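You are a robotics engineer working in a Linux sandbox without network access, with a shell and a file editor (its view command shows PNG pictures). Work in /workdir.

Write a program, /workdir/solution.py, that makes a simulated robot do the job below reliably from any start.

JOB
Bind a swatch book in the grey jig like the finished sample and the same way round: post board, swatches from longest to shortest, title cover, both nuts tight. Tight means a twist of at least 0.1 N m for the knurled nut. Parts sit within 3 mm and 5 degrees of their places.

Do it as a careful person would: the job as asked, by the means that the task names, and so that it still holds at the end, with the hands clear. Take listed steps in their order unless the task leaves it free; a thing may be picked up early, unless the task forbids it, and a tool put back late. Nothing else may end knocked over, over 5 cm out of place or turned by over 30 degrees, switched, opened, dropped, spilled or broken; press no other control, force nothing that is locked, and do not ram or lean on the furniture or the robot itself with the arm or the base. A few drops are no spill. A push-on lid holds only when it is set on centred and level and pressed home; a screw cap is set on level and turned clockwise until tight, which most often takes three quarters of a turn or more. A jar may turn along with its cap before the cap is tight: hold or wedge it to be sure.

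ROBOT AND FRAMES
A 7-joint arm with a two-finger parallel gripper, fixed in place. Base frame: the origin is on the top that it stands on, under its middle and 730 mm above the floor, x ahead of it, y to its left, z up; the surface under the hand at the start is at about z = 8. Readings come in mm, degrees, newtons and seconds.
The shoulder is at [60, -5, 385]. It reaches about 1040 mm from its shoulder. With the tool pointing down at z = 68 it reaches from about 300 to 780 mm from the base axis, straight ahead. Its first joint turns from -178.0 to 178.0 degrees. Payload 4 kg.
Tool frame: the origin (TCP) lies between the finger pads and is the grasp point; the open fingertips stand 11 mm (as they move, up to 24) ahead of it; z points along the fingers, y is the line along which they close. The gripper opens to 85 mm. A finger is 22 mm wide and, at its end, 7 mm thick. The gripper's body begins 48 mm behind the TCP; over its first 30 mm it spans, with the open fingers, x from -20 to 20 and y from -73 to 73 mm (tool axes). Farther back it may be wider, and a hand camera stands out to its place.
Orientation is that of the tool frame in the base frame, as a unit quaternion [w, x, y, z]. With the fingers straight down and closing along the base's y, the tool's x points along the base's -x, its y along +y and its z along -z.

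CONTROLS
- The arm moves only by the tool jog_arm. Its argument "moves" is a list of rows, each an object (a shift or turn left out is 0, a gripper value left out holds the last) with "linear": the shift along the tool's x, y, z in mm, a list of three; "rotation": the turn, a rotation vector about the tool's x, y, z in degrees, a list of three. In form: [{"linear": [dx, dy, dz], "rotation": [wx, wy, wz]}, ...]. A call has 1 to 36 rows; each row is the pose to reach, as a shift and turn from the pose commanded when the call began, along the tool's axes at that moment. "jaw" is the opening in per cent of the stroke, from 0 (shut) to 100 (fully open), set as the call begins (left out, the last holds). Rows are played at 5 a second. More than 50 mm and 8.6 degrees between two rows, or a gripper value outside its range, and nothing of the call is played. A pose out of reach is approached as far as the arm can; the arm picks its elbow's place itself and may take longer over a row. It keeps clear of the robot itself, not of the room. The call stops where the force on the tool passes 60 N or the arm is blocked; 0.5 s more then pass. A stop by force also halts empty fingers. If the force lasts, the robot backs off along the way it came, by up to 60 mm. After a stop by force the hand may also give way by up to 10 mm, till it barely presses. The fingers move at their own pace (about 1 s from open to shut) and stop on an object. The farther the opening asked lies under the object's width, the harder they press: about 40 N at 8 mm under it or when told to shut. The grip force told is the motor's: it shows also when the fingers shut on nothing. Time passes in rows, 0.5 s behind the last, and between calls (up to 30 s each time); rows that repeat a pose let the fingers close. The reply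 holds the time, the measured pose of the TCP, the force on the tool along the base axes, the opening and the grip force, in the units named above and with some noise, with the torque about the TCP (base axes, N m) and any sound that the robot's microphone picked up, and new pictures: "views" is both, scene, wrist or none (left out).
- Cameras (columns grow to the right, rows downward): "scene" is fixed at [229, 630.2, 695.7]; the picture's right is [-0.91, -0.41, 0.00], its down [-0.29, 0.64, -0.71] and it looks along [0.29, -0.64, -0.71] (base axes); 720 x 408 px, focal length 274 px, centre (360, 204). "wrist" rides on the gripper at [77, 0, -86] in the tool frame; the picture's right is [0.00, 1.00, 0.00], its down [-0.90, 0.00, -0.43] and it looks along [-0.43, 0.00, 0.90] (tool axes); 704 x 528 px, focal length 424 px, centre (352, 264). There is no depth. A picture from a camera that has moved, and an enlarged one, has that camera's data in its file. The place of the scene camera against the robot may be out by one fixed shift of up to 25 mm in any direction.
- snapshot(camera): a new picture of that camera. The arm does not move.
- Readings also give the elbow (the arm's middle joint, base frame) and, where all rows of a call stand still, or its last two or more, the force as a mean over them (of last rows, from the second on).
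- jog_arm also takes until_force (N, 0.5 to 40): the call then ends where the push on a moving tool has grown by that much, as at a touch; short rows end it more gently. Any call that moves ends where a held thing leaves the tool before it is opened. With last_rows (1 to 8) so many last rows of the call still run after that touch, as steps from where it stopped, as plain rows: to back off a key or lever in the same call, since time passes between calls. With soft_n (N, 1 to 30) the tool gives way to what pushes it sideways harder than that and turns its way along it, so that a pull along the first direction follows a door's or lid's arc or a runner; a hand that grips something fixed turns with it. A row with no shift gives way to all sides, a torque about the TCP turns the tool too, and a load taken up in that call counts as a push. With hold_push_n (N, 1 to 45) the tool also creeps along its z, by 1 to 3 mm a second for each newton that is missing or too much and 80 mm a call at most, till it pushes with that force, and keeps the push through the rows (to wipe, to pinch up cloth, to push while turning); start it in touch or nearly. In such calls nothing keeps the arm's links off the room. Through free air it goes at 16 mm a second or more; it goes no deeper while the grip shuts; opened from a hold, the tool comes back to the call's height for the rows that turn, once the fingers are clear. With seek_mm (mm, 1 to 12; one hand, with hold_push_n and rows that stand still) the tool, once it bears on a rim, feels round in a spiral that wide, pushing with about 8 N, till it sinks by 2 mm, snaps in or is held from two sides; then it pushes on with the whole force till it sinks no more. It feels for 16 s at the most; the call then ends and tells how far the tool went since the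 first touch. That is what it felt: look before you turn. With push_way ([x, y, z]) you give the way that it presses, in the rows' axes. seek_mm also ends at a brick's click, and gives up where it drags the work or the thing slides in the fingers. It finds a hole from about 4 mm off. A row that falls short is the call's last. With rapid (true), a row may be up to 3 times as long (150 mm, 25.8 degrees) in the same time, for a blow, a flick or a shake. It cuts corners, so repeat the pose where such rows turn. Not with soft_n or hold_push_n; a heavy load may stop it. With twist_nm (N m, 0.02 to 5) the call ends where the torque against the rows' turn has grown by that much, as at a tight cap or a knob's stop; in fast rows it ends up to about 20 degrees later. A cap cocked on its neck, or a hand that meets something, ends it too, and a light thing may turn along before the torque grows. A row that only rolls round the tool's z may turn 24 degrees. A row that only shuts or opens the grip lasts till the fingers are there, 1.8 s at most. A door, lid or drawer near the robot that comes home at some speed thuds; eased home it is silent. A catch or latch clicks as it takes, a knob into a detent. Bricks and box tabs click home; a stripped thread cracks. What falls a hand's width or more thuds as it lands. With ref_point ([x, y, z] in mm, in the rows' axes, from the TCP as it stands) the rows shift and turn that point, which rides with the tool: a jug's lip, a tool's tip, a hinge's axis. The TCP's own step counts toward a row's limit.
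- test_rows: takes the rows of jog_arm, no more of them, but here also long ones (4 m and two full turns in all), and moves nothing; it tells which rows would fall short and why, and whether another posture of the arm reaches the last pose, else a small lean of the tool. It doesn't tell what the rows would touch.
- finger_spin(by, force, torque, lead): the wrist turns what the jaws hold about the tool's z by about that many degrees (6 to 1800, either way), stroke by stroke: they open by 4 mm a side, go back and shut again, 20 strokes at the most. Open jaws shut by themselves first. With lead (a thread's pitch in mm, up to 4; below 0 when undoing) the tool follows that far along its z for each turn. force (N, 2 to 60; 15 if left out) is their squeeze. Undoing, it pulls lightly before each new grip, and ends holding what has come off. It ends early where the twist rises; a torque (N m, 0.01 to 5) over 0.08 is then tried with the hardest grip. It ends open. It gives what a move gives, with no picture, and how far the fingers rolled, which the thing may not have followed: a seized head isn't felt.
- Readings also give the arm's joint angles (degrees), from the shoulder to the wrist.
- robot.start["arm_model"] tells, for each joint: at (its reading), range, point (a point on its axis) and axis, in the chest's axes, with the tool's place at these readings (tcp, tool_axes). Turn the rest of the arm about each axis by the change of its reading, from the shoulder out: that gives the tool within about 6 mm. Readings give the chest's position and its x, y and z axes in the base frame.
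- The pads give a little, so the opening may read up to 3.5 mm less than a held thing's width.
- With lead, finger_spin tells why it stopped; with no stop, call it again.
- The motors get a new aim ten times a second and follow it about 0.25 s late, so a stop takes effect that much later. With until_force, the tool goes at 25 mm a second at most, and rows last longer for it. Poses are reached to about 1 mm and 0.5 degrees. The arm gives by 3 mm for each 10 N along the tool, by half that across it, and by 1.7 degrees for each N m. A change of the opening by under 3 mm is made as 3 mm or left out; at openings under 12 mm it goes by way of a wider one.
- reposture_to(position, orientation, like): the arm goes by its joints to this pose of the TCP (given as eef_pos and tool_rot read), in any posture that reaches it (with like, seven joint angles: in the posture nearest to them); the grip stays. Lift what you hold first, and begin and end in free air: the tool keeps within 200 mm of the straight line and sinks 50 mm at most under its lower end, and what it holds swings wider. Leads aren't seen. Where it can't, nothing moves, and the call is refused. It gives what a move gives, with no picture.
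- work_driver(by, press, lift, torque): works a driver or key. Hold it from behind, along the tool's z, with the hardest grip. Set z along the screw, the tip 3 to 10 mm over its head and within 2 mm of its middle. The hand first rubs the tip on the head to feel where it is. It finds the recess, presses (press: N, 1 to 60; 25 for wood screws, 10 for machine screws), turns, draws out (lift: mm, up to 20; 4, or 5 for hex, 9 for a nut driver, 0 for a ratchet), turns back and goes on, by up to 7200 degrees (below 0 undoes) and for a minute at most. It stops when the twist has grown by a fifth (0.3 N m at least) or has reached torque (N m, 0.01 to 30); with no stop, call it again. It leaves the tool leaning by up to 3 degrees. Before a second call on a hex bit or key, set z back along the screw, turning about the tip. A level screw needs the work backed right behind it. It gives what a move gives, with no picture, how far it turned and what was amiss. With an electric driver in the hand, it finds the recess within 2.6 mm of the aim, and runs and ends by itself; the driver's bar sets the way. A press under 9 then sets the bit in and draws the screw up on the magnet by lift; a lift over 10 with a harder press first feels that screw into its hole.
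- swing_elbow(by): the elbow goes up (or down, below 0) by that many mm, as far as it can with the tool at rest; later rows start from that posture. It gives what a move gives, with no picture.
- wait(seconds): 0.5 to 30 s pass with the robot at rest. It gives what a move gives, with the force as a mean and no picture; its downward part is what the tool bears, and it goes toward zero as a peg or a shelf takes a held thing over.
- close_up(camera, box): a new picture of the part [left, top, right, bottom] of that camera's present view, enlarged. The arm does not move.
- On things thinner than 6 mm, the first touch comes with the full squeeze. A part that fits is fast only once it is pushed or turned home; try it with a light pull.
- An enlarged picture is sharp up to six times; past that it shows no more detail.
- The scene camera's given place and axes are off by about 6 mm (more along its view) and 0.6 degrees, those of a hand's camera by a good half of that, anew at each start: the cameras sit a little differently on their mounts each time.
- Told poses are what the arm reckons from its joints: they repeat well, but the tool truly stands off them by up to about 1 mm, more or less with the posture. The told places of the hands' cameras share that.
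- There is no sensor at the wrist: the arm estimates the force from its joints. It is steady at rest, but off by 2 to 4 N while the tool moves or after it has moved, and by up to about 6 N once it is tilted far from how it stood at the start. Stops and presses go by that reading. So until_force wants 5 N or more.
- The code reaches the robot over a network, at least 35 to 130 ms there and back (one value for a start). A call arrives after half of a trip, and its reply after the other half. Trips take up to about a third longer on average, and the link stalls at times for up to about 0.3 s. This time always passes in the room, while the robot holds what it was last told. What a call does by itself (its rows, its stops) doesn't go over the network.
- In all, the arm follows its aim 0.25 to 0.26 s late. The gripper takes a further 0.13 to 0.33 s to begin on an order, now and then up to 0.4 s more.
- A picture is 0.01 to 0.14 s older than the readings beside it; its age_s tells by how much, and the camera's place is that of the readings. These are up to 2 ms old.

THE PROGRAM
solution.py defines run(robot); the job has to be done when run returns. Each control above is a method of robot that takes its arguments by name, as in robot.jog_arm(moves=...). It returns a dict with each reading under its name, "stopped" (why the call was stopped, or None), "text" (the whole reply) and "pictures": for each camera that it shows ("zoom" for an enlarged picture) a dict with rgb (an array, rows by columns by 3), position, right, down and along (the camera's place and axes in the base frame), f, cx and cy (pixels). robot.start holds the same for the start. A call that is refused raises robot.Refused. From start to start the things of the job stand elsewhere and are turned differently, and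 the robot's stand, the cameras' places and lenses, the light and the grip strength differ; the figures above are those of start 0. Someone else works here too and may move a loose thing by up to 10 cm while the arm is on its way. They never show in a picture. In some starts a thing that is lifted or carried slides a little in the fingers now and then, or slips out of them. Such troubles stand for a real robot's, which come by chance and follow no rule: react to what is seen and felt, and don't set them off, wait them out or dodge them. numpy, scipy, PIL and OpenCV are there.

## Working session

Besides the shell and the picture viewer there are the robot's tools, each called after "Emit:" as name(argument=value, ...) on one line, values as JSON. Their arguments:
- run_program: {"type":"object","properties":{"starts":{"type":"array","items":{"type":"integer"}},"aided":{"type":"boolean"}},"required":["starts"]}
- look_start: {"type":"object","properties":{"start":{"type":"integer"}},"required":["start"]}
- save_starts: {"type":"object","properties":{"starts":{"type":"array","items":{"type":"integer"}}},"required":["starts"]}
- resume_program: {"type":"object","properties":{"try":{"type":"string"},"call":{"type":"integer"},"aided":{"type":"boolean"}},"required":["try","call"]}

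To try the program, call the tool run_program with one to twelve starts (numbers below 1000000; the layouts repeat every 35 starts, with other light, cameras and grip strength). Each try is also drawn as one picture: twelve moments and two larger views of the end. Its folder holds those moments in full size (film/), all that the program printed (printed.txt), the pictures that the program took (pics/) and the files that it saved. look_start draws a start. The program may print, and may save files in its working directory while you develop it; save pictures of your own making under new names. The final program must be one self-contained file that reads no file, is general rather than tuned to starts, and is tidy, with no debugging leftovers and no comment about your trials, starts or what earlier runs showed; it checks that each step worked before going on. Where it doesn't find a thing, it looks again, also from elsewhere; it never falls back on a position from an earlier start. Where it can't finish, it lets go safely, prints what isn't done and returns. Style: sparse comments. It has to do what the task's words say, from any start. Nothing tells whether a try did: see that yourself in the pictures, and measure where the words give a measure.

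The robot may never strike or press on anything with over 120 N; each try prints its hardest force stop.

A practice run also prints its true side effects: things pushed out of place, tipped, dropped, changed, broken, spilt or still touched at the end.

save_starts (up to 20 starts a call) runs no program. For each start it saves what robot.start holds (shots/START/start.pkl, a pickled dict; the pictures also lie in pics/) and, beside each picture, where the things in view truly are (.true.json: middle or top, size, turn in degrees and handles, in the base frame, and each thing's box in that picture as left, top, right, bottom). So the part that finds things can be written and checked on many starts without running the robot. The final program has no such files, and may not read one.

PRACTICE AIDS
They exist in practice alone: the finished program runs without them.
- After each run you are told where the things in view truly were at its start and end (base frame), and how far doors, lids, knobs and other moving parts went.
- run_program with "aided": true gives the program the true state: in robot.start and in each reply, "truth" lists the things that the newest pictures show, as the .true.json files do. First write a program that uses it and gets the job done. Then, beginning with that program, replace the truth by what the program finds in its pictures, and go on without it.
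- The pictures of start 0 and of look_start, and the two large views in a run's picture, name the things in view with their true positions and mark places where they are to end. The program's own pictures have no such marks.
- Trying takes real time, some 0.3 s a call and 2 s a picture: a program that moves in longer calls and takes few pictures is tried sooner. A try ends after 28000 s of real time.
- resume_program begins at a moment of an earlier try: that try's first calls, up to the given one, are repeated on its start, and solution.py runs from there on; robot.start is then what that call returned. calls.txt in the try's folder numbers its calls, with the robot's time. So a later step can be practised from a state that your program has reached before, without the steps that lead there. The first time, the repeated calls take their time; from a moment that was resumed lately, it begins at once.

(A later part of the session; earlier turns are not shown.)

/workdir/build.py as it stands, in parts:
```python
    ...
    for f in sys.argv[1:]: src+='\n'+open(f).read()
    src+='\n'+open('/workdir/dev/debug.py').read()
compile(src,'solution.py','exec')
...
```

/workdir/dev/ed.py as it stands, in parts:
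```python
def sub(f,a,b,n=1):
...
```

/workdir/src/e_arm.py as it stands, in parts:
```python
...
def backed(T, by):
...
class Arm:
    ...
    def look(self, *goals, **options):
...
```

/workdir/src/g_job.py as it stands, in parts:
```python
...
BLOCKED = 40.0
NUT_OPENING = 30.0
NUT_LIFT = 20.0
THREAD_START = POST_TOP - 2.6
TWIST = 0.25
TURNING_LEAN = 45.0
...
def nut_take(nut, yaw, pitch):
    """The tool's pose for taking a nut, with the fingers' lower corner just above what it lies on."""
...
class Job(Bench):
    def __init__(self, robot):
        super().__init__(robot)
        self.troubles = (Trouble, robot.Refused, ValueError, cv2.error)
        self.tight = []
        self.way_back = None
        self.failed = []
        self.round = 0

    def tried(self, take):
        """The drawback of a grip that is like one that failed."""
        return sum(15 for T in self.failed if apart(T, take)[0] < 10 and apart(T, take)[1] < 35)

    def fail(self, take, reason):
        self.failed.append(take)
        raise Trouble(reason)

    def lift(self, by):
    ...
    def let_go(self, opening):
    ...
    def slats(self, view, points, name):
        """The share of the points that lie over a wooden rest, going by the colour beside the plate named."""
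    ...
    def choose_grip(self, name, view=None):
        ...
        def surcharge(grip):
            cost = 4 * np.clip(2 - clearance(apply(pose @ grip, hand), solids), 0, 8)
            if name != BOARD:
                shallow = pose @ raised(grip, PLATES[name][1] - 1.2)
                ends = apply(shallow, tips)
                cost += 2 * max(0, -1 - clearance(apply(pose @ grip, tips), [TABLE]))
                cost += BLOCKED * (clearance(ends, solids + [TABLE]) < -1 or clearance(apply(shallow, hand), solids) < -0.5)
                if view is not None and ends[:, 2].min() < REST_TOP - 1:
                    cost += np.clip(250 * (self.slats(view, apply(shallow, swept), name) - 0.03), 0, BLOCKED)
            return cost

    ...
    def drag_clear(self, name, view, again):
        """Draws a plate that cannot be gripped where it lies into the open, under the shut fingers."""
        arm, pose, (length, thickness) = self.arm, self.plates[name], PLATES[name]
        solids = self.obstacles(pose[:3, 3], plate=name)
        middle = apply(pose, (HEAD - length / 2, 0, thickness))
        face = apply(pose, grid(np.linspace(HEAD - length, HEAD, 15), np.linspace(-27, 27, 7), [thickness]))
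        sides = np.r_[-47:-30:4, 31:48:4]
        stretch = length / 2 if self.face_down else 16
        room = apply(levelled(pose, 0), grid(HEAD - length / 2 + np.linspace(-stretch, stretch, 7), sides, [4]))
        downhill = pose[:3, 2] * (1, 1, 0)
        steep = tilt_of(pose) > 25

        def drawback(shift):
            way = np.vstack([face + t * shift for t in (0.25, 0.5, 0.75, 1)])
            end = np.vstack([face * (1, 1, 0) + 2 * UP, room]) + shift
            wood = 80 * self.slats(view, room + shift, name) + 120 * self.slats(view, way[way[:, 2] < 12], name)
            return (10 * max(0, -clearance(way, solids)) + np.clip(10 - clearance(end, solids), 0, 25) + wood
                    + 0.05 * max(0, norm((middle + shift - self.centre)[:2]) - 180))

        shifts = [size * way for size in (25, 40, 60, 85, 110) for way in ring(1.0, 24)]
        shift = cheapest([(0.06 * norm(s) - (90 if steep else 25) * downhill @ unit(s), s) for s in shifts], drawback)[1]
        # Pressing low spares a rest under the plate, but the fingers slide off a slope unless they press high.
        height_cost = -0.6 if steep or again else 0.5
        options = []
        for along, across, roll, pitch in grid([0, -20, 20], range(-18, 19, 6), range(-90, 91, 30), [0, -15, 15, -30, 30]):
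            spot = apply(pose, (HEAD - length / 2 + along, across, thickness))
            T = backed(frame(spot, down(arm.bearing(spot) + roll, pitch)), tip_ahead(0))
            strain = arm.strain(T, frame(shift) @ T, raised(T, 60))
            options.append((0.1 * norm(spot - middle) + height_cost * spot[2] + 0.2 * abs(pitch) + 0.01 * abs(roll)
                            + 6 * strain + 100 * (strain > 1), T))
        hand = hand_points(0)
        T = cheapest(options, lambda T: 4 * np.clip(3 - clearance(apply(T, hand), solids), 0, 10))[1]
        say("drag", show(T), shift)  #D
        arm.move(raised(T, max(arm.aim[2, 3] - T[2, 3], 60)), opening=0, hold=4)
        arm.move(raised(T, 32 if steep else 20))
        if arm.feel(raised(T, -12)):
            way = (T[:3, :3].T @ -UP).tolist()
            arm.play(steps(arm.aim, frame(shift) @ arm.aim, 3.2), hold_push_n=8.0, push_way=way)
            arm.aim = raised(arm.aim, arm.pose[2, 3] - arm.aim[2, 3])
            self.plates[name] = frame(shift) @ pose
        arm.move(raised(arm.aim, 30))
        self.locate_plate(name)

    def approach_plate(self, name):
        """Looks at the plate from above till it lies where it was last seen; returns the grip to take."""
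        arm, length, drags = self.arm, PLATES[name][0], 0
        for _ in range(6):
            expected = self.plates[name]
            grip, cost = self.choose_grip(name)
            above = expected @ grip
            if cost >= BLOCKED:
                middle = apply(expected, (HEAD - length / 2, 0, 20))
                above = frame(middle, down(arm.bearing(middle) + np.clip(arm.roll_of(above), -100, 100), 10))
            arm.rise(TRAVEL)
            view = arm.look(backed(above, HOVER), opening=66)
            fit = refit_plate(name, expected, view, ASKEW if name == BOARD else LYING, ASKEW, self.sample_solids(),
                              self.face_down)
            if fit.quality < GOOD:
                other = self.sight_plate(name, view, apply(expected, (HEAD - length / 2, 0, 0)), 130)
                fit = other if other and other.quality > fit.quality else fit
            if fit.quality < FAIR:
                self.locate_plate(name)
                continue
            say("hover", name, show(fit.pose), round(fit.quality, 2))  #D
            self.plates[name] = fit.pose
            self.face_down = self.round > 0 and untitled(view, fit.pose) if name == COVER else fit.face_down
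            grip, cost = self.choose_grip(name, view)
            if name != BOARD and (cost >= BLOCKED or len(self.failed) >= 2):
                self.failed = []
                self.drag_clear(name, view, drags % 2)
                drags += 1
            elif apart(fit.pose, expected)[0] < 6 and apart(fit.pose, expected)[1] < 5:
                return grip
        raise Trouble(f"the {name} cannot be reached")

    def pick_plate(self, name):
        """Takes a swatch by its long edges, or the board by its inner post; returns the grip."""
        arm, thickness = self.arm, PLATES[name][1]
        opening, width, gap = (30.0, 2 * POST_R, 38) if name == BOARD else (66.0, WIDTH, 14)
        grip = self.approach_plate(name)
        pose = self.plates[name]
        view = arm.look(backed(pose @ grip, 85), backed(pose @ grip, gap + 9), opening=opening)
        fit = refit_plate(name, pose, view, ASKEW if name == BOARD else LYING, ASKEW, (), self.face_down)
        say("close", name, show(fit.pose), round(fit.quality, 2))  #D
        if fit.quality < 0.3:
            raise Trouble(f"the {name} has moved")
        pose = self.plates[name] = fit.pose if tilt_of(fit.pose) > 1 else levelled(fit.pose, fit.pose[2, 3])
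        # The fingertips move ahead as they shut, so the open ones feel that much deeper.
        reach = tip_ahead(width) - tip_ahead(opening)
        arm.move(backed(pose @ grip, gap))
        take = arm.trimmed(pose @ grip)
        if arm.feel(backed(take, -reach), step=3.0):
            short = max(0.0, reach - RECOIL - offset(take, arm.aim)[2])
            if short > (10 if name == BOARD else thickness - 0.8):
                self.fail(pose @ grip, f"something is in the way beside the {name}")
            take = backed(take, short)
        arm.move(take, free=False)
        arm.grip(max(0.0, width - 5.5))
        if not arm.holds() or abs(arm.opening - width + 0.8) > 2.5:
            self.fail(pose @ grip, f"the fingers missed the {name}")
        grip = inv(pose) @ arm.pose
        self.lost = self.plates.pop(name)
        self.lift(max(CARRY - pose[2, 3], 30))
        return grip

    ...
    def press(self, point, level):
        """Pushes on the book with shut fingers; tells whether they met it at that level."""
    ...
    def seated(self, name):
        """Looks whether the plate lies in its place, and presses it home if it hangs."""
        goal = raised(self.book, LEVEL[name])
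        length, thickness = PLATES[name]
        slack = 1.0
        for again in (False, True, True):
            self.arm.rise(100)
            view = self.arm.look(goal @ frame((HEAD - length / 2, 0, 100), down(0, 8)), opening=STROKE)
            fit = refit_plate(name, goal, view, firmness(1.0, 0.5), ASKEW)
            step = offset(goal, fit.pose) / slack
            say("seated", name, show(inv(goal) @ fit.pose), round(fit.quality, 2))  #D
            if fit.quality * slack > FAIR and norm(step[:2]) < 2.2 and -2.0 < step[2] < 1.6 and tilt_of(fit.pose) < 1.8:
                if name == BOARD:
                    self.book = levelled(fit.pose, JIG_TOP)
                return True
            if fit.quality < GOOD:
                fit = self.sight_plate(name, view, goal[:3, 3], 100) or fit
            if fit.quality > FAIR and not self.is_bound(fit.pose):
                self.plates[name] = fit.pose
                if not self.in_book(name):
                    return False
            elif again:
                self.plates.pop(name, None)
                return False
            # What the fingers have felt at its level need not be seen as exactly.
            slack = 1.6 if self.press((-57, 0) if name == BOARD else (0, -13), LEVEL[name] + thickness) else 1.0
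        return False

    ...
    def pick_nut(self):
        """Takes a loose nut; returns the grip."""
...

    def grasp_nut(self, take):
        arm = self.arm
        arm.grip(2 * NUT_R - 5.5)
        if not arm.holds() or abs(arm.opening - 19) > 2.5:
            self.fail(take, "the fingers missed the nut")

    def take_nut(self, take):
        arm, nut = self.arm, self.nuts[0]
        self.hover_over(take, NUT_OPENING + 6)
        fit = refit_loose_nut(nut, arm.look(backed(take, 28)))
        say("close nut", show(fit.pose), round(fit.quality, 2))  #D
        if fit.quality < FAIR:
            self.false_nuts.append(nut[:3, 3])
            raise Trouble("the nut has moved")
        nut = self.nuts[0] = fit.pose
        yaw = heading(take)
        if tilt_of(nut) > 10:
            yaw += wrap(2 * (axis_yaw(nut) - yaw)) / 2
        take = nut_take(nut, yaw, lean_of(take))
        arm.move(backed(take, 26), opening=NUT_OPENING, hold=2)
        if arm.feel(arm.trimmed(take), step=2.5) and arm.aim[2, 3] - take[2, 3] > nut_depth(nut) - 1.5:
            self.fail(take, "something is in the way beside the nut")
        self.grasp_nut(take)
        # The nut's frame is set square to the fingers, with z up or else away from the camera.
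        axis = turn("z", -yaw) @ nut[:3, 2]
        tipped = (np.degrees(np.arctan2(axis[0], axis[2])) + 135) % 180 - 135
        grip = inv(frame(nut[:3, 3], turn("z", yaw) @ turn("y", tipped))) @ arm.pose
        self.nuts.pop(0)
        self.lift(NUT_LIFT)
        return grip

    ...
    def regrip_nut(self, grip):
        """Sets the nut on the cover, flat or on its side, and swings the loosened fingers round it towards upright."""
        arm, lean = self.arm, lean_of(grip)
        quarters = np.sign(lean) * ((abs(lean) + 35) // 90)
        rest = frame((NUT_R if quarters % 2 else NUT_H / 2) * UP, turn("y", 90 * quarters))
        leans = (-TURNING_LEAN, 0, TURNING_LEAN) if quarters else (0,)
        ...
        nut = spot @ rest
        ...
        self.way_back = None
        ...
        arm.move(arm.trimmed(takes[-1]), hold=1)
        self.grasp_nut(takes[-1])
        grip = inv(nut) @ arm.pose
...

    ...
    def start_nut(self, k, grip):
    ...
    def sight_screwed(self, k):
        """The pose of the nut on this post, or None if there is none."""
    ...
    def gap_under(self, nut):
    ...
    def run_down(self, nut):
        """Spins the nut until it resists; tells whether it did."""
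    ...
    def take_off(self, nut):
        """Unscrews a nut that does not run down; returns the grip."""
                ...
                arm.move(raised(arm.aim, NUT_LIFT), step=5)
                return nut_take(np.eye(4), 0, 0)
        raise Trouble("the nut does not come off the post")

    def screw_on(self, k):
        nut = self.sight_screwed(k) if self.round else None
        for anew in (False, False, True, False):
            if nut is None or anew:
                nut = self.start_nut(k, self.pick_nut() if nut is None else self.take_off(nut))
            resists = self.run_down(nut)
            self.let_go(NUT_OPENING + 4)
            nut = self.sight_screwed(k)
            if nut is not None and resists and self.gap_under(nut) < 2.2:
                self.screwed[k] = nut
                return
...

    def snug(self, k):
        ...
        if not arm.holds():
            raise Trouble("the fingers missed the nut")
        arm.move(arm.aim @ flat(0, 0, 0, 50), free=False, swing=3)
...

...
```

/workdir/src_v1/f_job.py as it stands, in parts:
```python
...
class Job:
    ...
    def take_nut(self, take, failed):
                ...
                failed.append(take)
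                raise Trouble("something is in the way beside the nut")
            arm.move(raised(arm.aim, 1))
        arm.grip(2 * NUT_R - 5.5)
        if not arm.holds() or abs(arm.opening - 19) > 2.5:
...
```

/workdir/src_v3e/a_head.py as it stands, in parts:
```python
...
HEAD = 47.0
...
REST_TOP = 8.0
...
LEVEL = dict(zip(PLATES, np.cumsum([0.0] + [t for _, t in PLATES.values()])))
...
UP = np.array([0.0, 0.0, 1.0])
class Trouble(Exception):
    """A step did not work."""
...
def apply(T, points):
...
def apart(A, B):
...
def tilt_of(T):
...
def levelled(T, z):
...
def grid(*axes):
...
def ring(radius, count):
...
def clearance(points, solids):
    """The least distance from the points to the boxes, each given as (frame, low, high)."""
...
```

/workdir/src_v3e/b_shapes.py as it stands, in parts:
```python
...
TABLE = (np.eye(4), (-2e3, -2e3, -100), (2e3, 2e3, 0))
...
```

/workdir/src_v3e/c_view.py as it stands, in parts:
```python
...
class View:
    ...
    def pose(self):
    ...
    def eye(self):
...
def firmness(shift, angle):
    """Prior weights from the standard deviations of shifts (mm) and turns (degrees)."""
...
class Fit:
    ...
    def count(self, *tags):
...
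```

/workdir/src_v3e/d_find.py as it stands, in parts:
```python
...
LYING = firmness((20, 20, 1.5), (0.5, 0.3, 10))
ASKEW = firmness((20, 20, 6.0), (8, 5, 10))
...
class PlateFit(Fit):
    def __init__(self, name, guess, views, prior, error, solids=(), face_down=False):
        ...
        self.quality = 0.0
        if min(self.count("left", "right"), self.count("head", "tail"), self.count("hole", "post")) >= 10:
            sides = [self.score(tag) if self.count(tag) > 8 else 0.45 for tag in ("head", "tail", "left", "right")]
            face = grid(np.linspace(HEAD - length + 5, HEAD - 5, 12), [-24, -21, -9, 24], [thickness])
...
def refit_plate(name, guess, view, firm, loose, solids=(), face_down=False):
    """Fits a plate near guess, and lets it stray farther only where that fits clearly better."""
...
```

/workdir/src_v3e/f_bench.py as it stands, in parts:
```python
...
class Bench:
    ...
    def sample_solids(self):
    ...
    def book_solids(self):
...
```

```bash
cd /workdir; bash dev/ev.sh 024_start16 244 275 "T ('paper\|T ('post\|T ('title" | head -80
```

```text
244 {4} [520.8, 140.4, 92.6] F [-1.3, -1.2, 0.8] w 53.9 35.7 
245 {4, V} [520.2, 140.3, 81.4] F [-0.4, -0.3, 1.2] w 53.9 35.4 
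## held title cover [ -0.35 -0.05 20.44 179.96 -0.32 -0.06] 0.81
246 {2} [520.3, 140.3, 77.9] F [-1.3, -0.1, 0.9] w 53.9 35.9 
247 {7, uf: 6.0} [520.6, 140.6, 69.6] F [-1.1, -0.7, 0.8] w 53.9 35.4 
248 {4, V} [520.6, 140.6, 69.7] F [-1.2, -0.7, 0.9] w 53.9 35.0 
## held title cover [ -0.33 -0.08 20.42 179.99 -0.25 -0.06] 0.86
## holes at [41.15 41.11] [ 0.03 0.45 41.08 -0.19 -0.04 -0.03]
249 {3, uf: 6.0} [521.1, 140.8, 62.6] F [-0.2, 0.1, 0.9] w 53.9 36.4 
## left -0.3219293164727475
250 {4, jaw: 77.5} [520.5, 139.7, 61.5] F [-0.7, -1.6, 0.9] w 66.0 0.1 
251 {2} [521, 140.5, 77.1] F [-1.1, -1.7, 1.1] w 66.0 0.1 
252 {1} [520.3, 140.8, 100.5] F [-1.7, -1, 1] w 66.0 0.0 
253 {5, jaw: 100, V} [519.5, 141, 143.1] F [-1.1, -0.2, -0.3] w 84.9 0.0 
## seated title cover [ 0.79 0.42 -0.85 0.15 0.36 -0.16] 0.71
## nut take [744.09 343.53 28.19 180. -16. 27.02] 4.1
254 {10, jaw: 77.5, V} [716.6, 330.4, 134.1] F [-0.1, 0.5, 0.9] w 66.0 0.0 
## hover nut [750.21 346.65 5.36 -0. 0. 0. ] 0.93
## nut take [744.55 343.77 28.07 180. -16. 27.02] 4.2
255 {3, jaw: 42.3} [729.8, 336.9, 86.8] F [-0.5, 1, 0.5] w 36.0 0.1 
256 {4, V} [737.4, 340.3, 55.6] F [-0.7, -0.6, -0.1] w 36.0 0.1 
## close nut [750.55 346.71 5.39 0. 0. -0. ] 0.93
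257 {3, jaw: 35.2} [738.8, 340.9, 53.5] F [-1, -0.5, 0.7] w 30.1 0.0 
258 {11, uf: 6.0} [743.9, 343.4, 29] F [-1.6, 0.3, 0.5] w 30.1 0.1 
259 {5, jaw: 16.3} [743.9, 343.4, 29] F [-1.6, 0.3, 0.6] w 13.9 0.1 
## TROUBLE (0,) the fingers missed the nut
260 {2} [739.4, 341.1, 47.6] F [-1.2, 1.5, 1.3] w 13.9 0.0 
261 {3} [738.5, 341.2, 133.8] F [-1.3, 1.1, -0.1] w 13.9 0.1 
262 {11, jaw: 70.4, V} [507.1, 125.4, 113.1] F [-0.6, -0.7, 0] w 59.5 0.0 
 T ('knurled nut', (20, 19, 11)) ([802, 261, 6], -19, 0, [0, 11])
263 {5, jaw: 70.4, V} [552.4, 125.9, 112.6] F [-1.8, 0.6, -0.1] w 59.5 0.0 
## screwed [ 1.9 -1.61 3.24 -0.05 -0.03 0. ] 0.13
264 {1} [552, 125.7, 135.2] F [-0.6, -0.5, 1.3] w 59.5 0.0 
265 {11, jaw: 100, V} [723.4, 344.6, 229.4] F [-1.2, 0.8, 0.6] w 85.2 0.0 
## nuts seen [802.34 260.48 5.39 -0. -0. 0. ] [602.66 306.47 5.39 0.65 0.9 119.86]
## nut take [795.07 257.88 28.25 180. -20. 19.7 ] 5.0
266 {7, jaw: 77.5, V} [760.3, 245.2, 131.3] F [-0.1, -0.3, 1.6] w 66.3 0.0 
## hover nut [802.09 260.59 5.55 -0. -0. 0. ] 0.94
## nut take [794.81 257.98 28.41 180. -20. 19.72] 5.0
267 {3, jaw: 42.3} [775.9, 251.8, 84.9] F [-1, -0.5, 1.6] w 36.3 0.1 
268 {4, V} [786.4, 254.8, 54.6] F [-0.1, -0.8, -0.3] w 36.3 0.1 
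## close nut [802.33 260.55 5.52 -0. -0. 0. ] 0.9
269 {3, jaw: 35.2} [787.8, 255.7, 52.5] F [0.1, -0.5, 0.7] w 30.4 0.2 
270 {11, uf: 6.0} [794.6, 257.1, 28.6] F [-1.7, -0.5, 1.2] w 30.4 0.0 
271 {5, jaw: 16.3} [794.6, 257, 28.5] F [-1.6, -0.4, 1.3] w 18.9 31.6 
272 {4} [794.2, 257.9, 48.5] F [-0.3, 0.7, 0.7] w 18.9 31.4 
## yaw [551.56 125.48 56.9 0. 0. 15.12] 0.0
273 {8} [677.3, 194.1, 48.7] F [0.7, 0.4, 1.1] w 18.9 31.8 
274 {3, jaw: 29.2} [627.9, 167.6, 48.3] F [-0.9, -0.3, 0.4] w 25.1 0.1 
275 {3, jaw: 16.3} [627.8, 167.7, 48.2] F [-0.9, -0.4, 0.4] w 14.3 0.0 
## TROUBLE (0,) the arm stopped: INJECTED the held thing left the tool
```

```bash
cd /workdir; cp -r src src_v3f; cat > /tmp/e1.py <<'EOF'
import sys; sys.path.insert(0,'/workdir/dev')
from ed import *
D='/workdir/src/d_find.py'; G='/workdir/src/g_job.py'; E='/workdir/src/e_arm.py'
sub(D,'''        if min(self.count("left", "right"), self.count("head", "tail"), self.count("hole", "post")) >= 10:
''','''        # From close by, both ends may lie outside the picture.
        near = norm(views[0].eye - self.pose[:3, 3]) < 150
        if min(self.count("left", "right"), self.count("hole", "post")) >= 10 and (near or self.count("head", "tail") >= 10):
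''')
sub(G,'''        self.failed = []
        self.round = 0

    def tried(self, take):
        """The drawback of a grip that is like one that failed."""
        return sum(15 for T in self.failed if apart(T, take)[0] < 10 and apart(T, take)[1] < 35)

    def fail(self, take, reason):
        self.failed.append(take)
        raise Trouble(reason)
''','''        self.takes = []
        self.round = self.misses = 0

    def tried(self, take):
        """The drawback of a grip that is like one that has already been tried."""
        return sum(15 for T in self.takes if apart(T, take)[0] < 10 and apart(T, take)[1] < 35)

    def missed(self, reason):
        self.misses += 1
        raise Trouble(reason)
''')
sub(G,'''                cost += BLOCKED * (clearance(ends, solids + [TABLE]) < -1 or clearance(apply(shallow, hand), solids) < -0.5)
''','''                cost += BLOCKED * (ends[:, 2].min() < -1 or clearance(np.vstack([ends, apply(shallow, hand)]), solids) < -0.4)
''')
sub(G,'''        room = apply(levelled(pose, 0), grid(HEAD - length / 2 + np.linspace(-stretch, stretch, 7), sides, [4]))
        downhill = pose[:3, 2] * (1, 1, 0)
        steep = tilt_of(pose) > 25

        def drawback(shift):
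            way = np.vstack([face + t * shift for t in (0.25, 0.5, 0.75, 1)])
            end = np.vstack([face * (1, 1, 0) + 2 * UP, room]) + shift
            wood = 80 * self.slats(view, room + shift, name) + 120 * self.slats(view, way[way[:, 2] < 12], name)
            return (10 * max(0, -clearance(way, solids)) + np.clip(10 - clearance(end, solids), 0, 25) + wood
                    + 0.05 * max(0, norm((middle + shift - self.centre)[:2]) - 180))

        shifts = [size * way for size in (25, 40, 60, 85, 110) for way in ring(1.0, 24)]
''','''        downhill = pose[:3, 2] * (1, 1, 0)
        steep = tilt_of(pose) > 25
        # A rest may follow the plate, so there the drag is short and light.
        on_rest = tilt_of(pose) < 3 and abs(pose[2, 3] - REST_TOP) < 2
        floor, push, sizes = (REST_TOP, 5.0, [20]) if on_rest else (0.0, 8.0, [25, 40, 60, 85, 110])
        room = apply(levelled(pose, floor), grid(HEAD - length / 2 + np.linspace(-stretch, stretch, 7), sides, [3]))

        def drawback(shift):
            way = np.vstack([face + t * shift for t in (0.25, 0.5, 0.75, 1)])
            end = np.vstack([face * (1, 1, 0) + (floor + 2) * UP, room]) + shift
            wood = 80 * self.slats(view, room + shift, name) + 120 * self.slats(view, way[way[:, 2] < 12], name)
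            return (10 * max(0, -clearance(way, solids)) + np.clip(10 - clearance(end, solids), 0, 25)
                    + wood * (not on_rest) + 0.05 * max(0, norm((middle + shift - self.centre)[:2]) - 180))

        shifts = [size * way for size in sizes for way in ring(1.0, 24)]
''')
sub(G,'hold_push_n=8.0','hold_push_n=push')
sub(G,'''            fit = refit_plate(name, expected, view, ASKEW if name == BOARD else LYING, ASKEW, self.sample_solids(),
                              self.face_down)
''','''            fit = self.refit_loose(name, view)
''')
sub(G,'''    def approach_plate(self, name):
''','''    def refit_loose(self, name, view):
        solids = self.sample_solids() + self.book_solids()
        return refit_plate(name, self.plates[name], view, ASKEW if name == BOARD else LYING, ASKEW, solids, self.face_down)

    def approach_plate(self, name):
''')
sub(G,'''            if name != BOARD and (cost >= BLOCKED or len(self.failed) >= 2):
                self.failed = []
''','''            if name != BOARD and (cost >= BLOCKED or self.misses >= 2):
                self.takes, self.misses = [], 0
''')
sub(G,'''        pose = self.plates[name]
        view = arm.look(backed(pose @ grip, 85), backed(pose @ grip, gap + 9), opening=opening)
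        fit = refit_plate(name, pose, view, ASKEW if name == BOARD else LYING, ASKEW, (), self.face_down)
''','''        take = self.plates[name] @ grip
        self.takes.append(take)
        fit = self.refit_loose(name, arm.look(backed(take, 85), backed(take, gap + 9), opening=opening))
''')
sub(G,'self.fail(pose @ grip, f"something is in the way beside the {name}")','self.missed(f"something is in the way beside the {name}")')
sub(G,'self.fail(pose @ grip, f"the fingers missed the {name}")','self.missed(f"the fingers missed the {name}")')
sub(G,'''        slack = 1.0
        for again in (False, True, True):
''','''        level, felt = firmness(1.0, 0.5), False
        for again in (False, True, True):
''')
sub(G,'''            fit = refit_plate(name, goal, view, firmness(1.0, 0.5), ASKEW)
''','''            # What the fingers have felt at its level need not be seen as exactly.
            fit, slack = refit_plate(name, goal, view, level, level if felt else ASKEW), 1.6 if felt else 1.0
''')
sub(G,'''            # What the fingers have felt at its level need not be seen as exactly.
            slack = 1.6 if self.press((-57, 0) if name == BOARD else (0, -13), LEVEL[name] + thickness) else 1.0
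''','''            felt = self.press((-57, 0) if name == BOARD else (0, -13), LEVEL[name] + thickness)
''')
sub(G,'''    def grasp_nut(self, take):
''','''    def grasp_nut(self):
''')
sub(G,'self.fail(take, "the fingers missed the nut")','raise Trouble("the fingers missed the nut")')
sub(G,'''        arm, nut = self.arm, self.nuts[0]
        self.hover_over''','''        arm, nut = self.arm, self.nuts[0]
        self.takes.append(take)
        self.hover_over''')
sub(G,'''            self.fail(take, "something is in the way beside the nut")
        self.grasp_nut(take)
''','''            raise Trouble("something is in the way beside the nut")
        self.grasp_nut()
''')
sub(G,'self.grasp_nut(takes[-1])','self.grasp_nut()')
sub(G,'''                return nut_take(np.eye(4), 0, 0)
''','''                return nut_take(np.eye(4), 0, 0)
            if arm.reply["stopped"]:
                break
''')
sub(G,'''            if nut is None or anew:
                nut = self.start_nut(k, self.pick_nut() if nut is None else self.take_off(nut))
            resists = self.run_down(nut)
            self.let_go(NUT_OPENING + 4)
            nut = self.sight_screwed(k)
            if nut is not None and resists and self.gap_under(nut) < 2.2:
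''','''            was_down = nut is not None and self.gap_under(nut) < NUT_DOWN
            if nut is None or (anew and not was_down):
                nut = self.start_nut(k, self.pick_nut() if nut is None else self.take_off(nut))
            resists = self.run_down(nut)
            self.let_go(NUT_OPENING + 4)
            nut = self.sight_screwed(k)
            # Weak pads slide over a nut that is down before the twist asked for is reached.
            if nut is not None and self.gap_under(nut) < NUT_DOWN and (resists or was_down):
''')
sub(G,'NUT_LIFT = 20.0\n','NUT_LIFT = 20.0\nNUT_DOWN = 2.2\n')
sub(G,'''        self.failed = []
        for self.round''','''        self.takes, self.misses = [], 0
        for self.round''')
EOF
python3 /tmp/e1.py; grep -n "failed\|self.fail" src/*.py; python3 build.py dev/faults.py dev/flipc.py; cat dev/faults.py; cat src/c_view.py
```

```text
src/g_job.py:75:        self.failed = []
src/g_job.py:79:        """The drawback of a grip that is like one that failed."""
src/g_job.py:80:        return sum(15 for T in self.failed if apart(T, take)[0] < 10 and apart(T, take)[1] < 35)
src/g_job.py:83:        self.failed.append(take)
src/g_job.py:214:            if name != BOARD and (cost >= BLOCKED or len(self.failed) >= 2):
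src/g_job.py:215:                self.failed = []
src/g_job.py:241:                self.fail(pose @ grip, f"something is in the way beside the {name}")
src/g_job.py:246:            self.fail(pose @ grip, f"the fingers missed the {name}")
src/g_job.py:491:            self.fail(take, "the fingers missed the nut")
src/g_job.py:508:            self.fail(take, "something is in the way beside the nut")
src/g_job.py:705:        self.failed = []
2192 lines
# practice only: opens the fingers on the way, to exercise the recoveries
FAULT = dict(plate=0.4, nut=0.9, per_part=1, per_nut=2, far=420, seed=7)
class Faulty:
    def __init__(s, robot):
        s._r = robot; s.start = robot.start; s.Refused = robot.Refused; s.last = robot.start; s.jaw = 100; s.left = None; s.was = False
        s.rng = np.random.default_rng(int(robot.start['pictures']['wrist']['rgb'].astype(np.int64).sum()) + FAULT.get('seed', 0)); s.done = {}; s.job = None
    def __getattr__(s, name):
        f = getattr(s._r, name)
        def call(**kw):
            s.last = f(**kw); return s.last
        return call
    def jog_arm(s, **kw):
        job = JOBS[-1] if JOBS else None
        holding = job is not None and job.way_back is not None and s.last['gripper_force'] > 4 and s.last['width'] > 3
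        if holding and not s.was:
            nut = len(job.bound) == len(PLATES); key = (len(job.bound), len(job.screwed))
            s.left = None
            if s.done.get(key, 0) < FAULT['per_nut' if nut else 'per_part'] and s.rng.random() < FAULT['nut' if nut else 'plate']:
                s.left = s.rng.uniform(25, FAULT['far']); s.key = key
        s.was = holding
        s.jaw = kw.get('jaw', s.jaw)
        if holding and s.left is not None and 'until_force' not in kw:
            Ts = [np.eye(4)] + [nudged(np.eye(4), np.r_[m['linear'], np.radians(m['rotation'])]) for m in kw['moves']]
            for k in range(1, len(Ts)):
                s.left -= apart(Ts[k - 1], Ts[k])[0]
                if s.left < 0:
                    s.left = None; s.done[s.key] = s.done.get(s.key, 0) + 1
                    rows = lambda A, Bs: [{'linear': offset(A, B)[:3].tolist(), 'rotation': np.degrees(offset(A, B)[3:]).tolist()} for B in Bs]
                    j = max(0, k - 2)
                    if j: s._r.jog_arm(moves=rows(Ts[0], Ts[1:j + 1]))
                    s._r.jog_arm(moves=rows(Ts[j], Ts[j + 1:k + 2]), jaw=min(100, (s.last['width'] + 6) / 0.852))
                    r = dict(s._r.jog_arm(moves=rows(Ts[0], [Ts[0]] * 3), jaw=s.jaw))
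                    r['stopped'] = 'INJECTED the held thing left the tool'; s.last = r
                    return r
        s.last = s._r.jog_arm(**kw); return s.last
JOBS = []
_Job = Job
class Job(_Job):
    def __init__(s, robot):
        super().__init__(Faulty(robot)); JOBS.append(s)
# ---------------------------------------------------------------- pictures and edge fitting

def camera_frame(picture):
    u, _, vt = np.linalg.svd(np.column_stack([picture[k] for k in ("right", "down", "along")]))
    return frame(picture["position"], u @ vt)


class Camera:
    """Where the hand's camera sits: as told in the tool frame, and the correction to that."""

    def __init__(self, told):
        self.told = told
        self.correction = np.eye(4)
        self.calibrated = False


class View:
    def __init__(self, picture, opening, camera):
        self.camera = camera
        self.opening = opening
        self.told = camera_frame(picture)
        self.focal = float(picture["f"])
        self.centre = np.array([picture["cx"], picture["cy"]]) - 0.5
        self.rgb = np.asarray(picture["rgb"], np.float32)[..., :3]
        r, g, b = np.moveaxis(self.rgb, 2, 0)
        self.signal = np.dstack([(r + g + b) / 3, r - g, (r + g) / 2 - b])
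        smooth = cv2.blur(self.signal, (1, 3))
        self.noise = max(0.8, float(np.median(norm(np.diff(smooth[::3], axis=1), axis=2))))
        self.mask_fingers()
        self.colours = self.measure_colours()

    @property
    def pose(self):
        return self.told @ self.camera.correction

    @property
    def tool(self):
        return self.told @ inv(self.camera.told)

    @property
    def eye(self):
        return self.pose[:3, 3]

    def project(self, points):
        local = apply(inv(self.pose), points)
        depth = np.maximum(local[..., 2:], 1e-3)
        return local[..., :2] / depth * self.focal + self.centre

    def silhouette(self, solids, margin=0.0):
        covered = np.zeros(self.rgb.shape[:2], np.uint8)
        for T, low, high in solids:
            corners = apply(T, grid(*zip(np.array(low) - margin, np.array(high) + margin)))
            if apply(inv(self.pose), corners)[:, 2].min() > 1:
                hull = cv2.convexHull(np.clip(self.project(corners), -3e4, 3e4).astype(np.int32))
                cv2.fillConvexPoly(covered, hull, 1)
        return covered

    def clear_of(self, solids):
        return ((self.room > 1) & (self.silhouette(solids) == 0)).astype(np.float32)

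    def mask_fingers(self):
        fingers = [(self.tool @ flat(0, 0, 0, yaw), *box) for box in finger_boxes(self.opening) for yaw in (0, 180)]
        blocked = self.silhouette(fingers, 1.0 if self.camera.calibrated else 5.0)
        blocked[:2] = blocked[-2:] = blocked[:, :2] = blocked[:, -2:] = 1
        self.room = cv2.distanceTransform(1 - blocked, cv2.DIST_L2, 3)

    def sample(self, image, pixels, smooth=cv2.INTER_LINEAR):
        pixels = np.clip(pixels, -100, 5000).astype(np.float32)
        shape = pixels.shape[:-1]
        if pixels.size == 0:
            return np.zeros(shape + image.shape[2:], np.float32)
        if pixels.ndim != 3:
            pixels = pixels.reshape(1, -1, 2)
        return cv2.remap(image, pixels, None, smooth).reshape(shape + image.shape[2:])

    def shows(self, points, solids=(), margin=1.0):
        return (self.sample(self.room, self.project(points)) > margin) & ~hidden(self.eye, points, solids)

    def measure_colours(self):
        """Hue, saturation and brightness, measured against the table's grey."""
        pixels = self.rgb[::4, ::4][self.room[::4, ::4] > 0]
        high, mean = pixels.max(1), pixels.mean(1) + 1
        grey = (high - pixels.min(1) < 0.25 * mean) & (high < 250)
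        white, level = np.ones(3), 200.0
        if grey.sum() > 50:
            grey &= mean >= np.median(mean[grey])
            white, level = np.median(pixels[grey] / mean[grey, None], 0), np.median(mean[grey])
        # Burnt-out pixels have to stay white.
        c = np.minimum(cv2.GaussianBlur(self.rgb, (0, 0), 0.7) / white, 255 / white.max()).astype(np.float32)
        high = c.max(2) + 1e-3
        hue = np.degrees(np.arctan2(0.866 * (c[..., 1] - c[..., 2]), c[..., 0] - c[..., 1:].mean(2)))
        return hue, (high - c.min(2)) / high, high / np.float32(level)


def ramp(x, low, high):
    return np.clip((x - low) / (high - low), 0, 1).astype(np.float32)


def likeness(colours, name):
    """How well each pixel's colour suits the thing named, from 0 to 1."""
    hue, saturation, value = colours
    if name in (BOARD, COVER):
        return ramp(value, 0.95, 0.7) * ramp(saturation, 0.45, 0.3)
    if name == "jig":
        return ramp(saturation, 0.2, 0.1) * ramp(value, 0.35, 0.5)
    if name in ("brass", "wood"):
        least = 0.3 if name == "brass" else 0.15
        return ramp(abs(wrap(hue - 42)), 30, 18) * ramp(saturation, least, least + 0.12)
    centre, spread, least = COLOURS[name]
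    match = ramp(abs(wrap(hue - centre)), spread + 12, spread - 5)
    if name == "orange swatch":
        # Orange turns yellow only as it burns out.
        match *= ramp(hue + 60 * saturation, 92, 83)
    if least:
        return match * ramp(saturation, 0.6 * least, 1.2 * least)
    if name == "pink swatch":
        match *= ramp(saturation, 0.5, 0.35)
    pale = ramp(saturation, 0.12, 0.06)
    return np.maximum(match * (1 - pale), 0.8 * pale * ramp(value, 0.8, 0.95))


class Edges:
    """The picture's edges near where a shape at T would have its own."""

    def __init__(self, view, shape, T, reach, solids=()):
        local, tangents, weight, tags = shape.seen_from(apply(inv(T), view.eye), view.focal)
        points = apply(T, local)
        keep = view.shows(points, solids, 2.5)
        local, points, self.weight, self.tags = local[keep], points[keep], weight[keep], tags[keep]
        self.view, self.local = view, local
        self.pixels = view.project(points)
        along = unit(view.project(points + 0.1 * tangents[keep] @ T[:3, :3].T) - self.pixels)
        self.normals = along[:, ::-1] * (-1, 1)
        steps = np.arange(-reach - 1.5, reach + 1.51, 0.5)
        line = self.pixels[:, None] + steps[:, None] * self.normals[:, None]
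        profile = sum(view.sample(view.signal, line + k * along[:, None], cv2.INTER_CUBIC)
                      for k in (-1, 0, 1)) / 3
        slope = norm(profile[:, 2:] - profile[:, :-2], axis=2)
        a, b, c = slope[:, :-2], slope[:, 1:-1], slope[:, 2:]
        peak = (b >= a) & (b > c) & (view.sample(view.room, line[:, 2:-2]) > 1.5)
        shift = steps[2:-2] + 0.25 * np.clip((a - c) / np.minimum(a - 2 * b + c, -1e-6), -1, 1)
        strength = peak * b ** 2 / (b ** 2 + (3.5 * view.noise) ** 2)
        strength *= (b / (b.max(1, initial=0, keepdims=True) + 1e-6)) ** 0.5
        best = np.argsort(-strength, axis=1)[:, :4]
        self.shift = np.take_along_axis(shift, best, 1)
        self.strength = np.take_along_axis(strength, best, 1)

    def misses(self, T):
        moved = self.view.project(apply(T, self.local)) - self.pixels
        return self.shift - (moved * self.normals).sum(1)[:, None]

    def equations(self, T, spread):
        """Weights, wanted pixel shifts, and their slopes for steps of the thing and of the camera."""
        misses = self.misses(T)
        pull = self.strength * np.exp(-0.5 * (misses / spread) ** 2)
        total = pull.sum(1)
        wanted = (pull * misses).sum(1) / (total + 1e-9)
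        relative = inv(self.view.pose) @ T
        seen = apply(relative, self.local)
        depth = seen[:, 2:]
        slope = np.c_[self.normals, -(self.normals * seen[:, :2]).sum(1, keepdims=True) / depth]
        slope *= self.view.focal / depth
        own = slope @ relative[:3, :3]
        weight = self.weight * total / (total + 0.15) / (0.5 + spread ** 2)
        return (weight, wanted, np.c_[own, np.cross(self.local, own)],
                -np.c_[slope, np.cross(seen, slope)])

    def support(self, T, within):
        return (self.strength * (abs(self.misses(T)) < within)).max(1, initial=0)


def firmness(shift, angle):
    """Prior weights from the standard deviations of shifts (mm) and turns (degrees)."""
    return 1 / np.r_[np.broadcast_to(shift, 3), np.radians(np.broadcast_to(angle, 3))] ** 2


def spreads(first):
    return np.geomspace(first, 0.6, max(2, int(np.ceil(np.log(first / 0.6) / np.log(1.6))) + 1))


class Fit:
    """The pose at which a shape's edges best agree with the views, starting from guess."""

    def __init__(self, shape, guess, views, prior, error=3.0, solids=(), anchor=None):
        anchor = guess if anchor is None else anchor
        T = guess
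        scales = [v.focal / max(norm(v.eye - T[:3, 3]), 50) for v in views]
        for spread in spreads(max(0.8, error * max(scales))):
            own = [max(0.6, spread * s / max(scales)) for s in scales]
            edges = [Edges(v, shape, T, 2 * s + 0.5, solids) for v, s in zip(views, own)]
            for _ in range(4):
                matrix, vector = np.diag(prior), prior * offset(T, anchor)
                for e, s in zip(edges, own):
                    weight, wanted, slopes, _ = e.equations(T, s)
                    matrix += slopes.T @ (slopes * weight[:, None])
                    vector += slopes.T @ (weight * wanted)
                T = nudged(T, np.linalg.solve(matrix, vector))
        self.pose = T
        self.hits = np.concatenate([e.support(T, max(0.9, 0.3 * s)) for e, s in zip(edges, scales)])
        self.tags = np.concatenate([e.tags for e in edges])
        self.weight = np.concatenate([e.weight for e in edges])

    def count(self, *tags):
        return int(np.isin(self.tags, tags).sum()) if tags else len(self.tags)

    def score(self, *tags):
        """The share of the edges named (or of all) that the pictures bear out."""
        weight = self.weight * (np.isin(self.tags, tags) if tags else 1)
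        return float((weight * self.hits).sum() / (weight.sum() + 2))


def calibrate(camera, sightings, solids):
    """Adjusts the camera's correction so that the sightings (name, view, pose) of resting plates agree.

    Returns the share of their edges that then fit.
    """
    views = list(dict.fromkeys(view for _, view, _ in sightings))
    poses = {name: flat(*T[:2, 3], REST_TOP, yaw_of(T)) for name, _, T in sightings}
    names, anchors, told = list(poses), dict(poses), [v.told for v in views]
    prior = np.concatenate([firmness((4, 4, 5), 0.5)] + [firmness((30, 30, 0.25), (0.3, 0.15, 20))] * len(names)
                           + [firmness(0.15, 0.03)] * len(views))
    edges = [Edges(view, SHAPES[name], T, 1.5, solids) for name, view, T in sightings]
    for spread in [*spreads(25.0), 0.6]:
        if spread < 1:
            edges = [Edges(view, SHAPES[name], poses[name], 2 * spread + 0.5, solids) for name, view, _ in sightings]
        for _ in range(3):
            back = [offset(camera.correction, np.eye(4))] + [offset(poses[n], anchors[n]) for n in names]
            back += [offset(v.told, T) for v, T in zip(views, told)]
            matrix, vector = np.diag(prior), prior * np.concatenate(back)
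            for (name, view, _), e in zip(sightings, edges):
                weight, wanted, own, eye = e.equations(poses[name], spread)
                slopes = np.c_[eye, own, eye]
                blocks = (0, 1 + names.index(name), 1 + len(names) + views.index(view))
                index = np.concatenate([np.arange(6 * k, 6 * k + 6) for k in blocks])
                matrix[np.ix_(index, index)] += slopes.T @ (slopes * weight[:, None])
                vector[index] += slopes.T @ (weight * wanted)
            steps = np.linalg.solve(matrix, vector).reshape(-1, 6)
            camera.correction = nudged(camera.correction, steps[0])
            for name, step in zip(names, steps[1:]):
                poses[name] = nudged(poses[name], step)
            for view, step in zip(views, steps[1 + len(names):]):
                view.told = nudged(view.told, step)
    agreement = np.concatenate([e.support(poses[s[0]], 0.9) for s, e in zip(sightings, edges)]).mean()
    for view, T in zip(views, told):
        view.told = T
    return float(agreement)

Traceback (most recent call last):
  File "/tmp/e1.py", line 4, in <module>
    sub(D,'''        if min(self.count("left", "right"), self.count("head", "tail"), self.count("hole", "post")) >= 10:
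    ~~~^^^^^^^^^^^^^^^^^^^^^^^^^^^^^^^^^^^^^^^^^^^^^^^^^^^^^^^^^^^^^^^^^^^^^^^^^^^^^^^^^^^^^^^^^^^^^^^^^^^^^^^^^^^^^^^^
  File "/workdir/dev/ed.py", line 2, in sub
    f='/workdir/src/'+f; s=open(f).read(); assert s.count(a)>=1,(f,a)
                           ~~~~^^^
FileNotFoundError: [Errno 2] No such file or directory: '/workdir/src//workdir/src/d_find.py'
```

```bash
cd /workdir; sed -i "s#D='/workdir/src/d_find.py'; G='/workdir/src/g_job.py'; E='/workdir/src/e_arm.py'#D='d_find.py'; G='g_job.py'#" /tmp/e1.py; python3 /tmp/e1.py; grep -n "failed\|self.fail" src/*.py; python3 build.py dev/faults.py dev/flipc.py; python3 -m pyflakes solution.py 2>&1 | head; diff -r src src_v3f | grep -c "^[<>]"
```

```text
2206 lines
python3.13: No module named pyflakes
84
```

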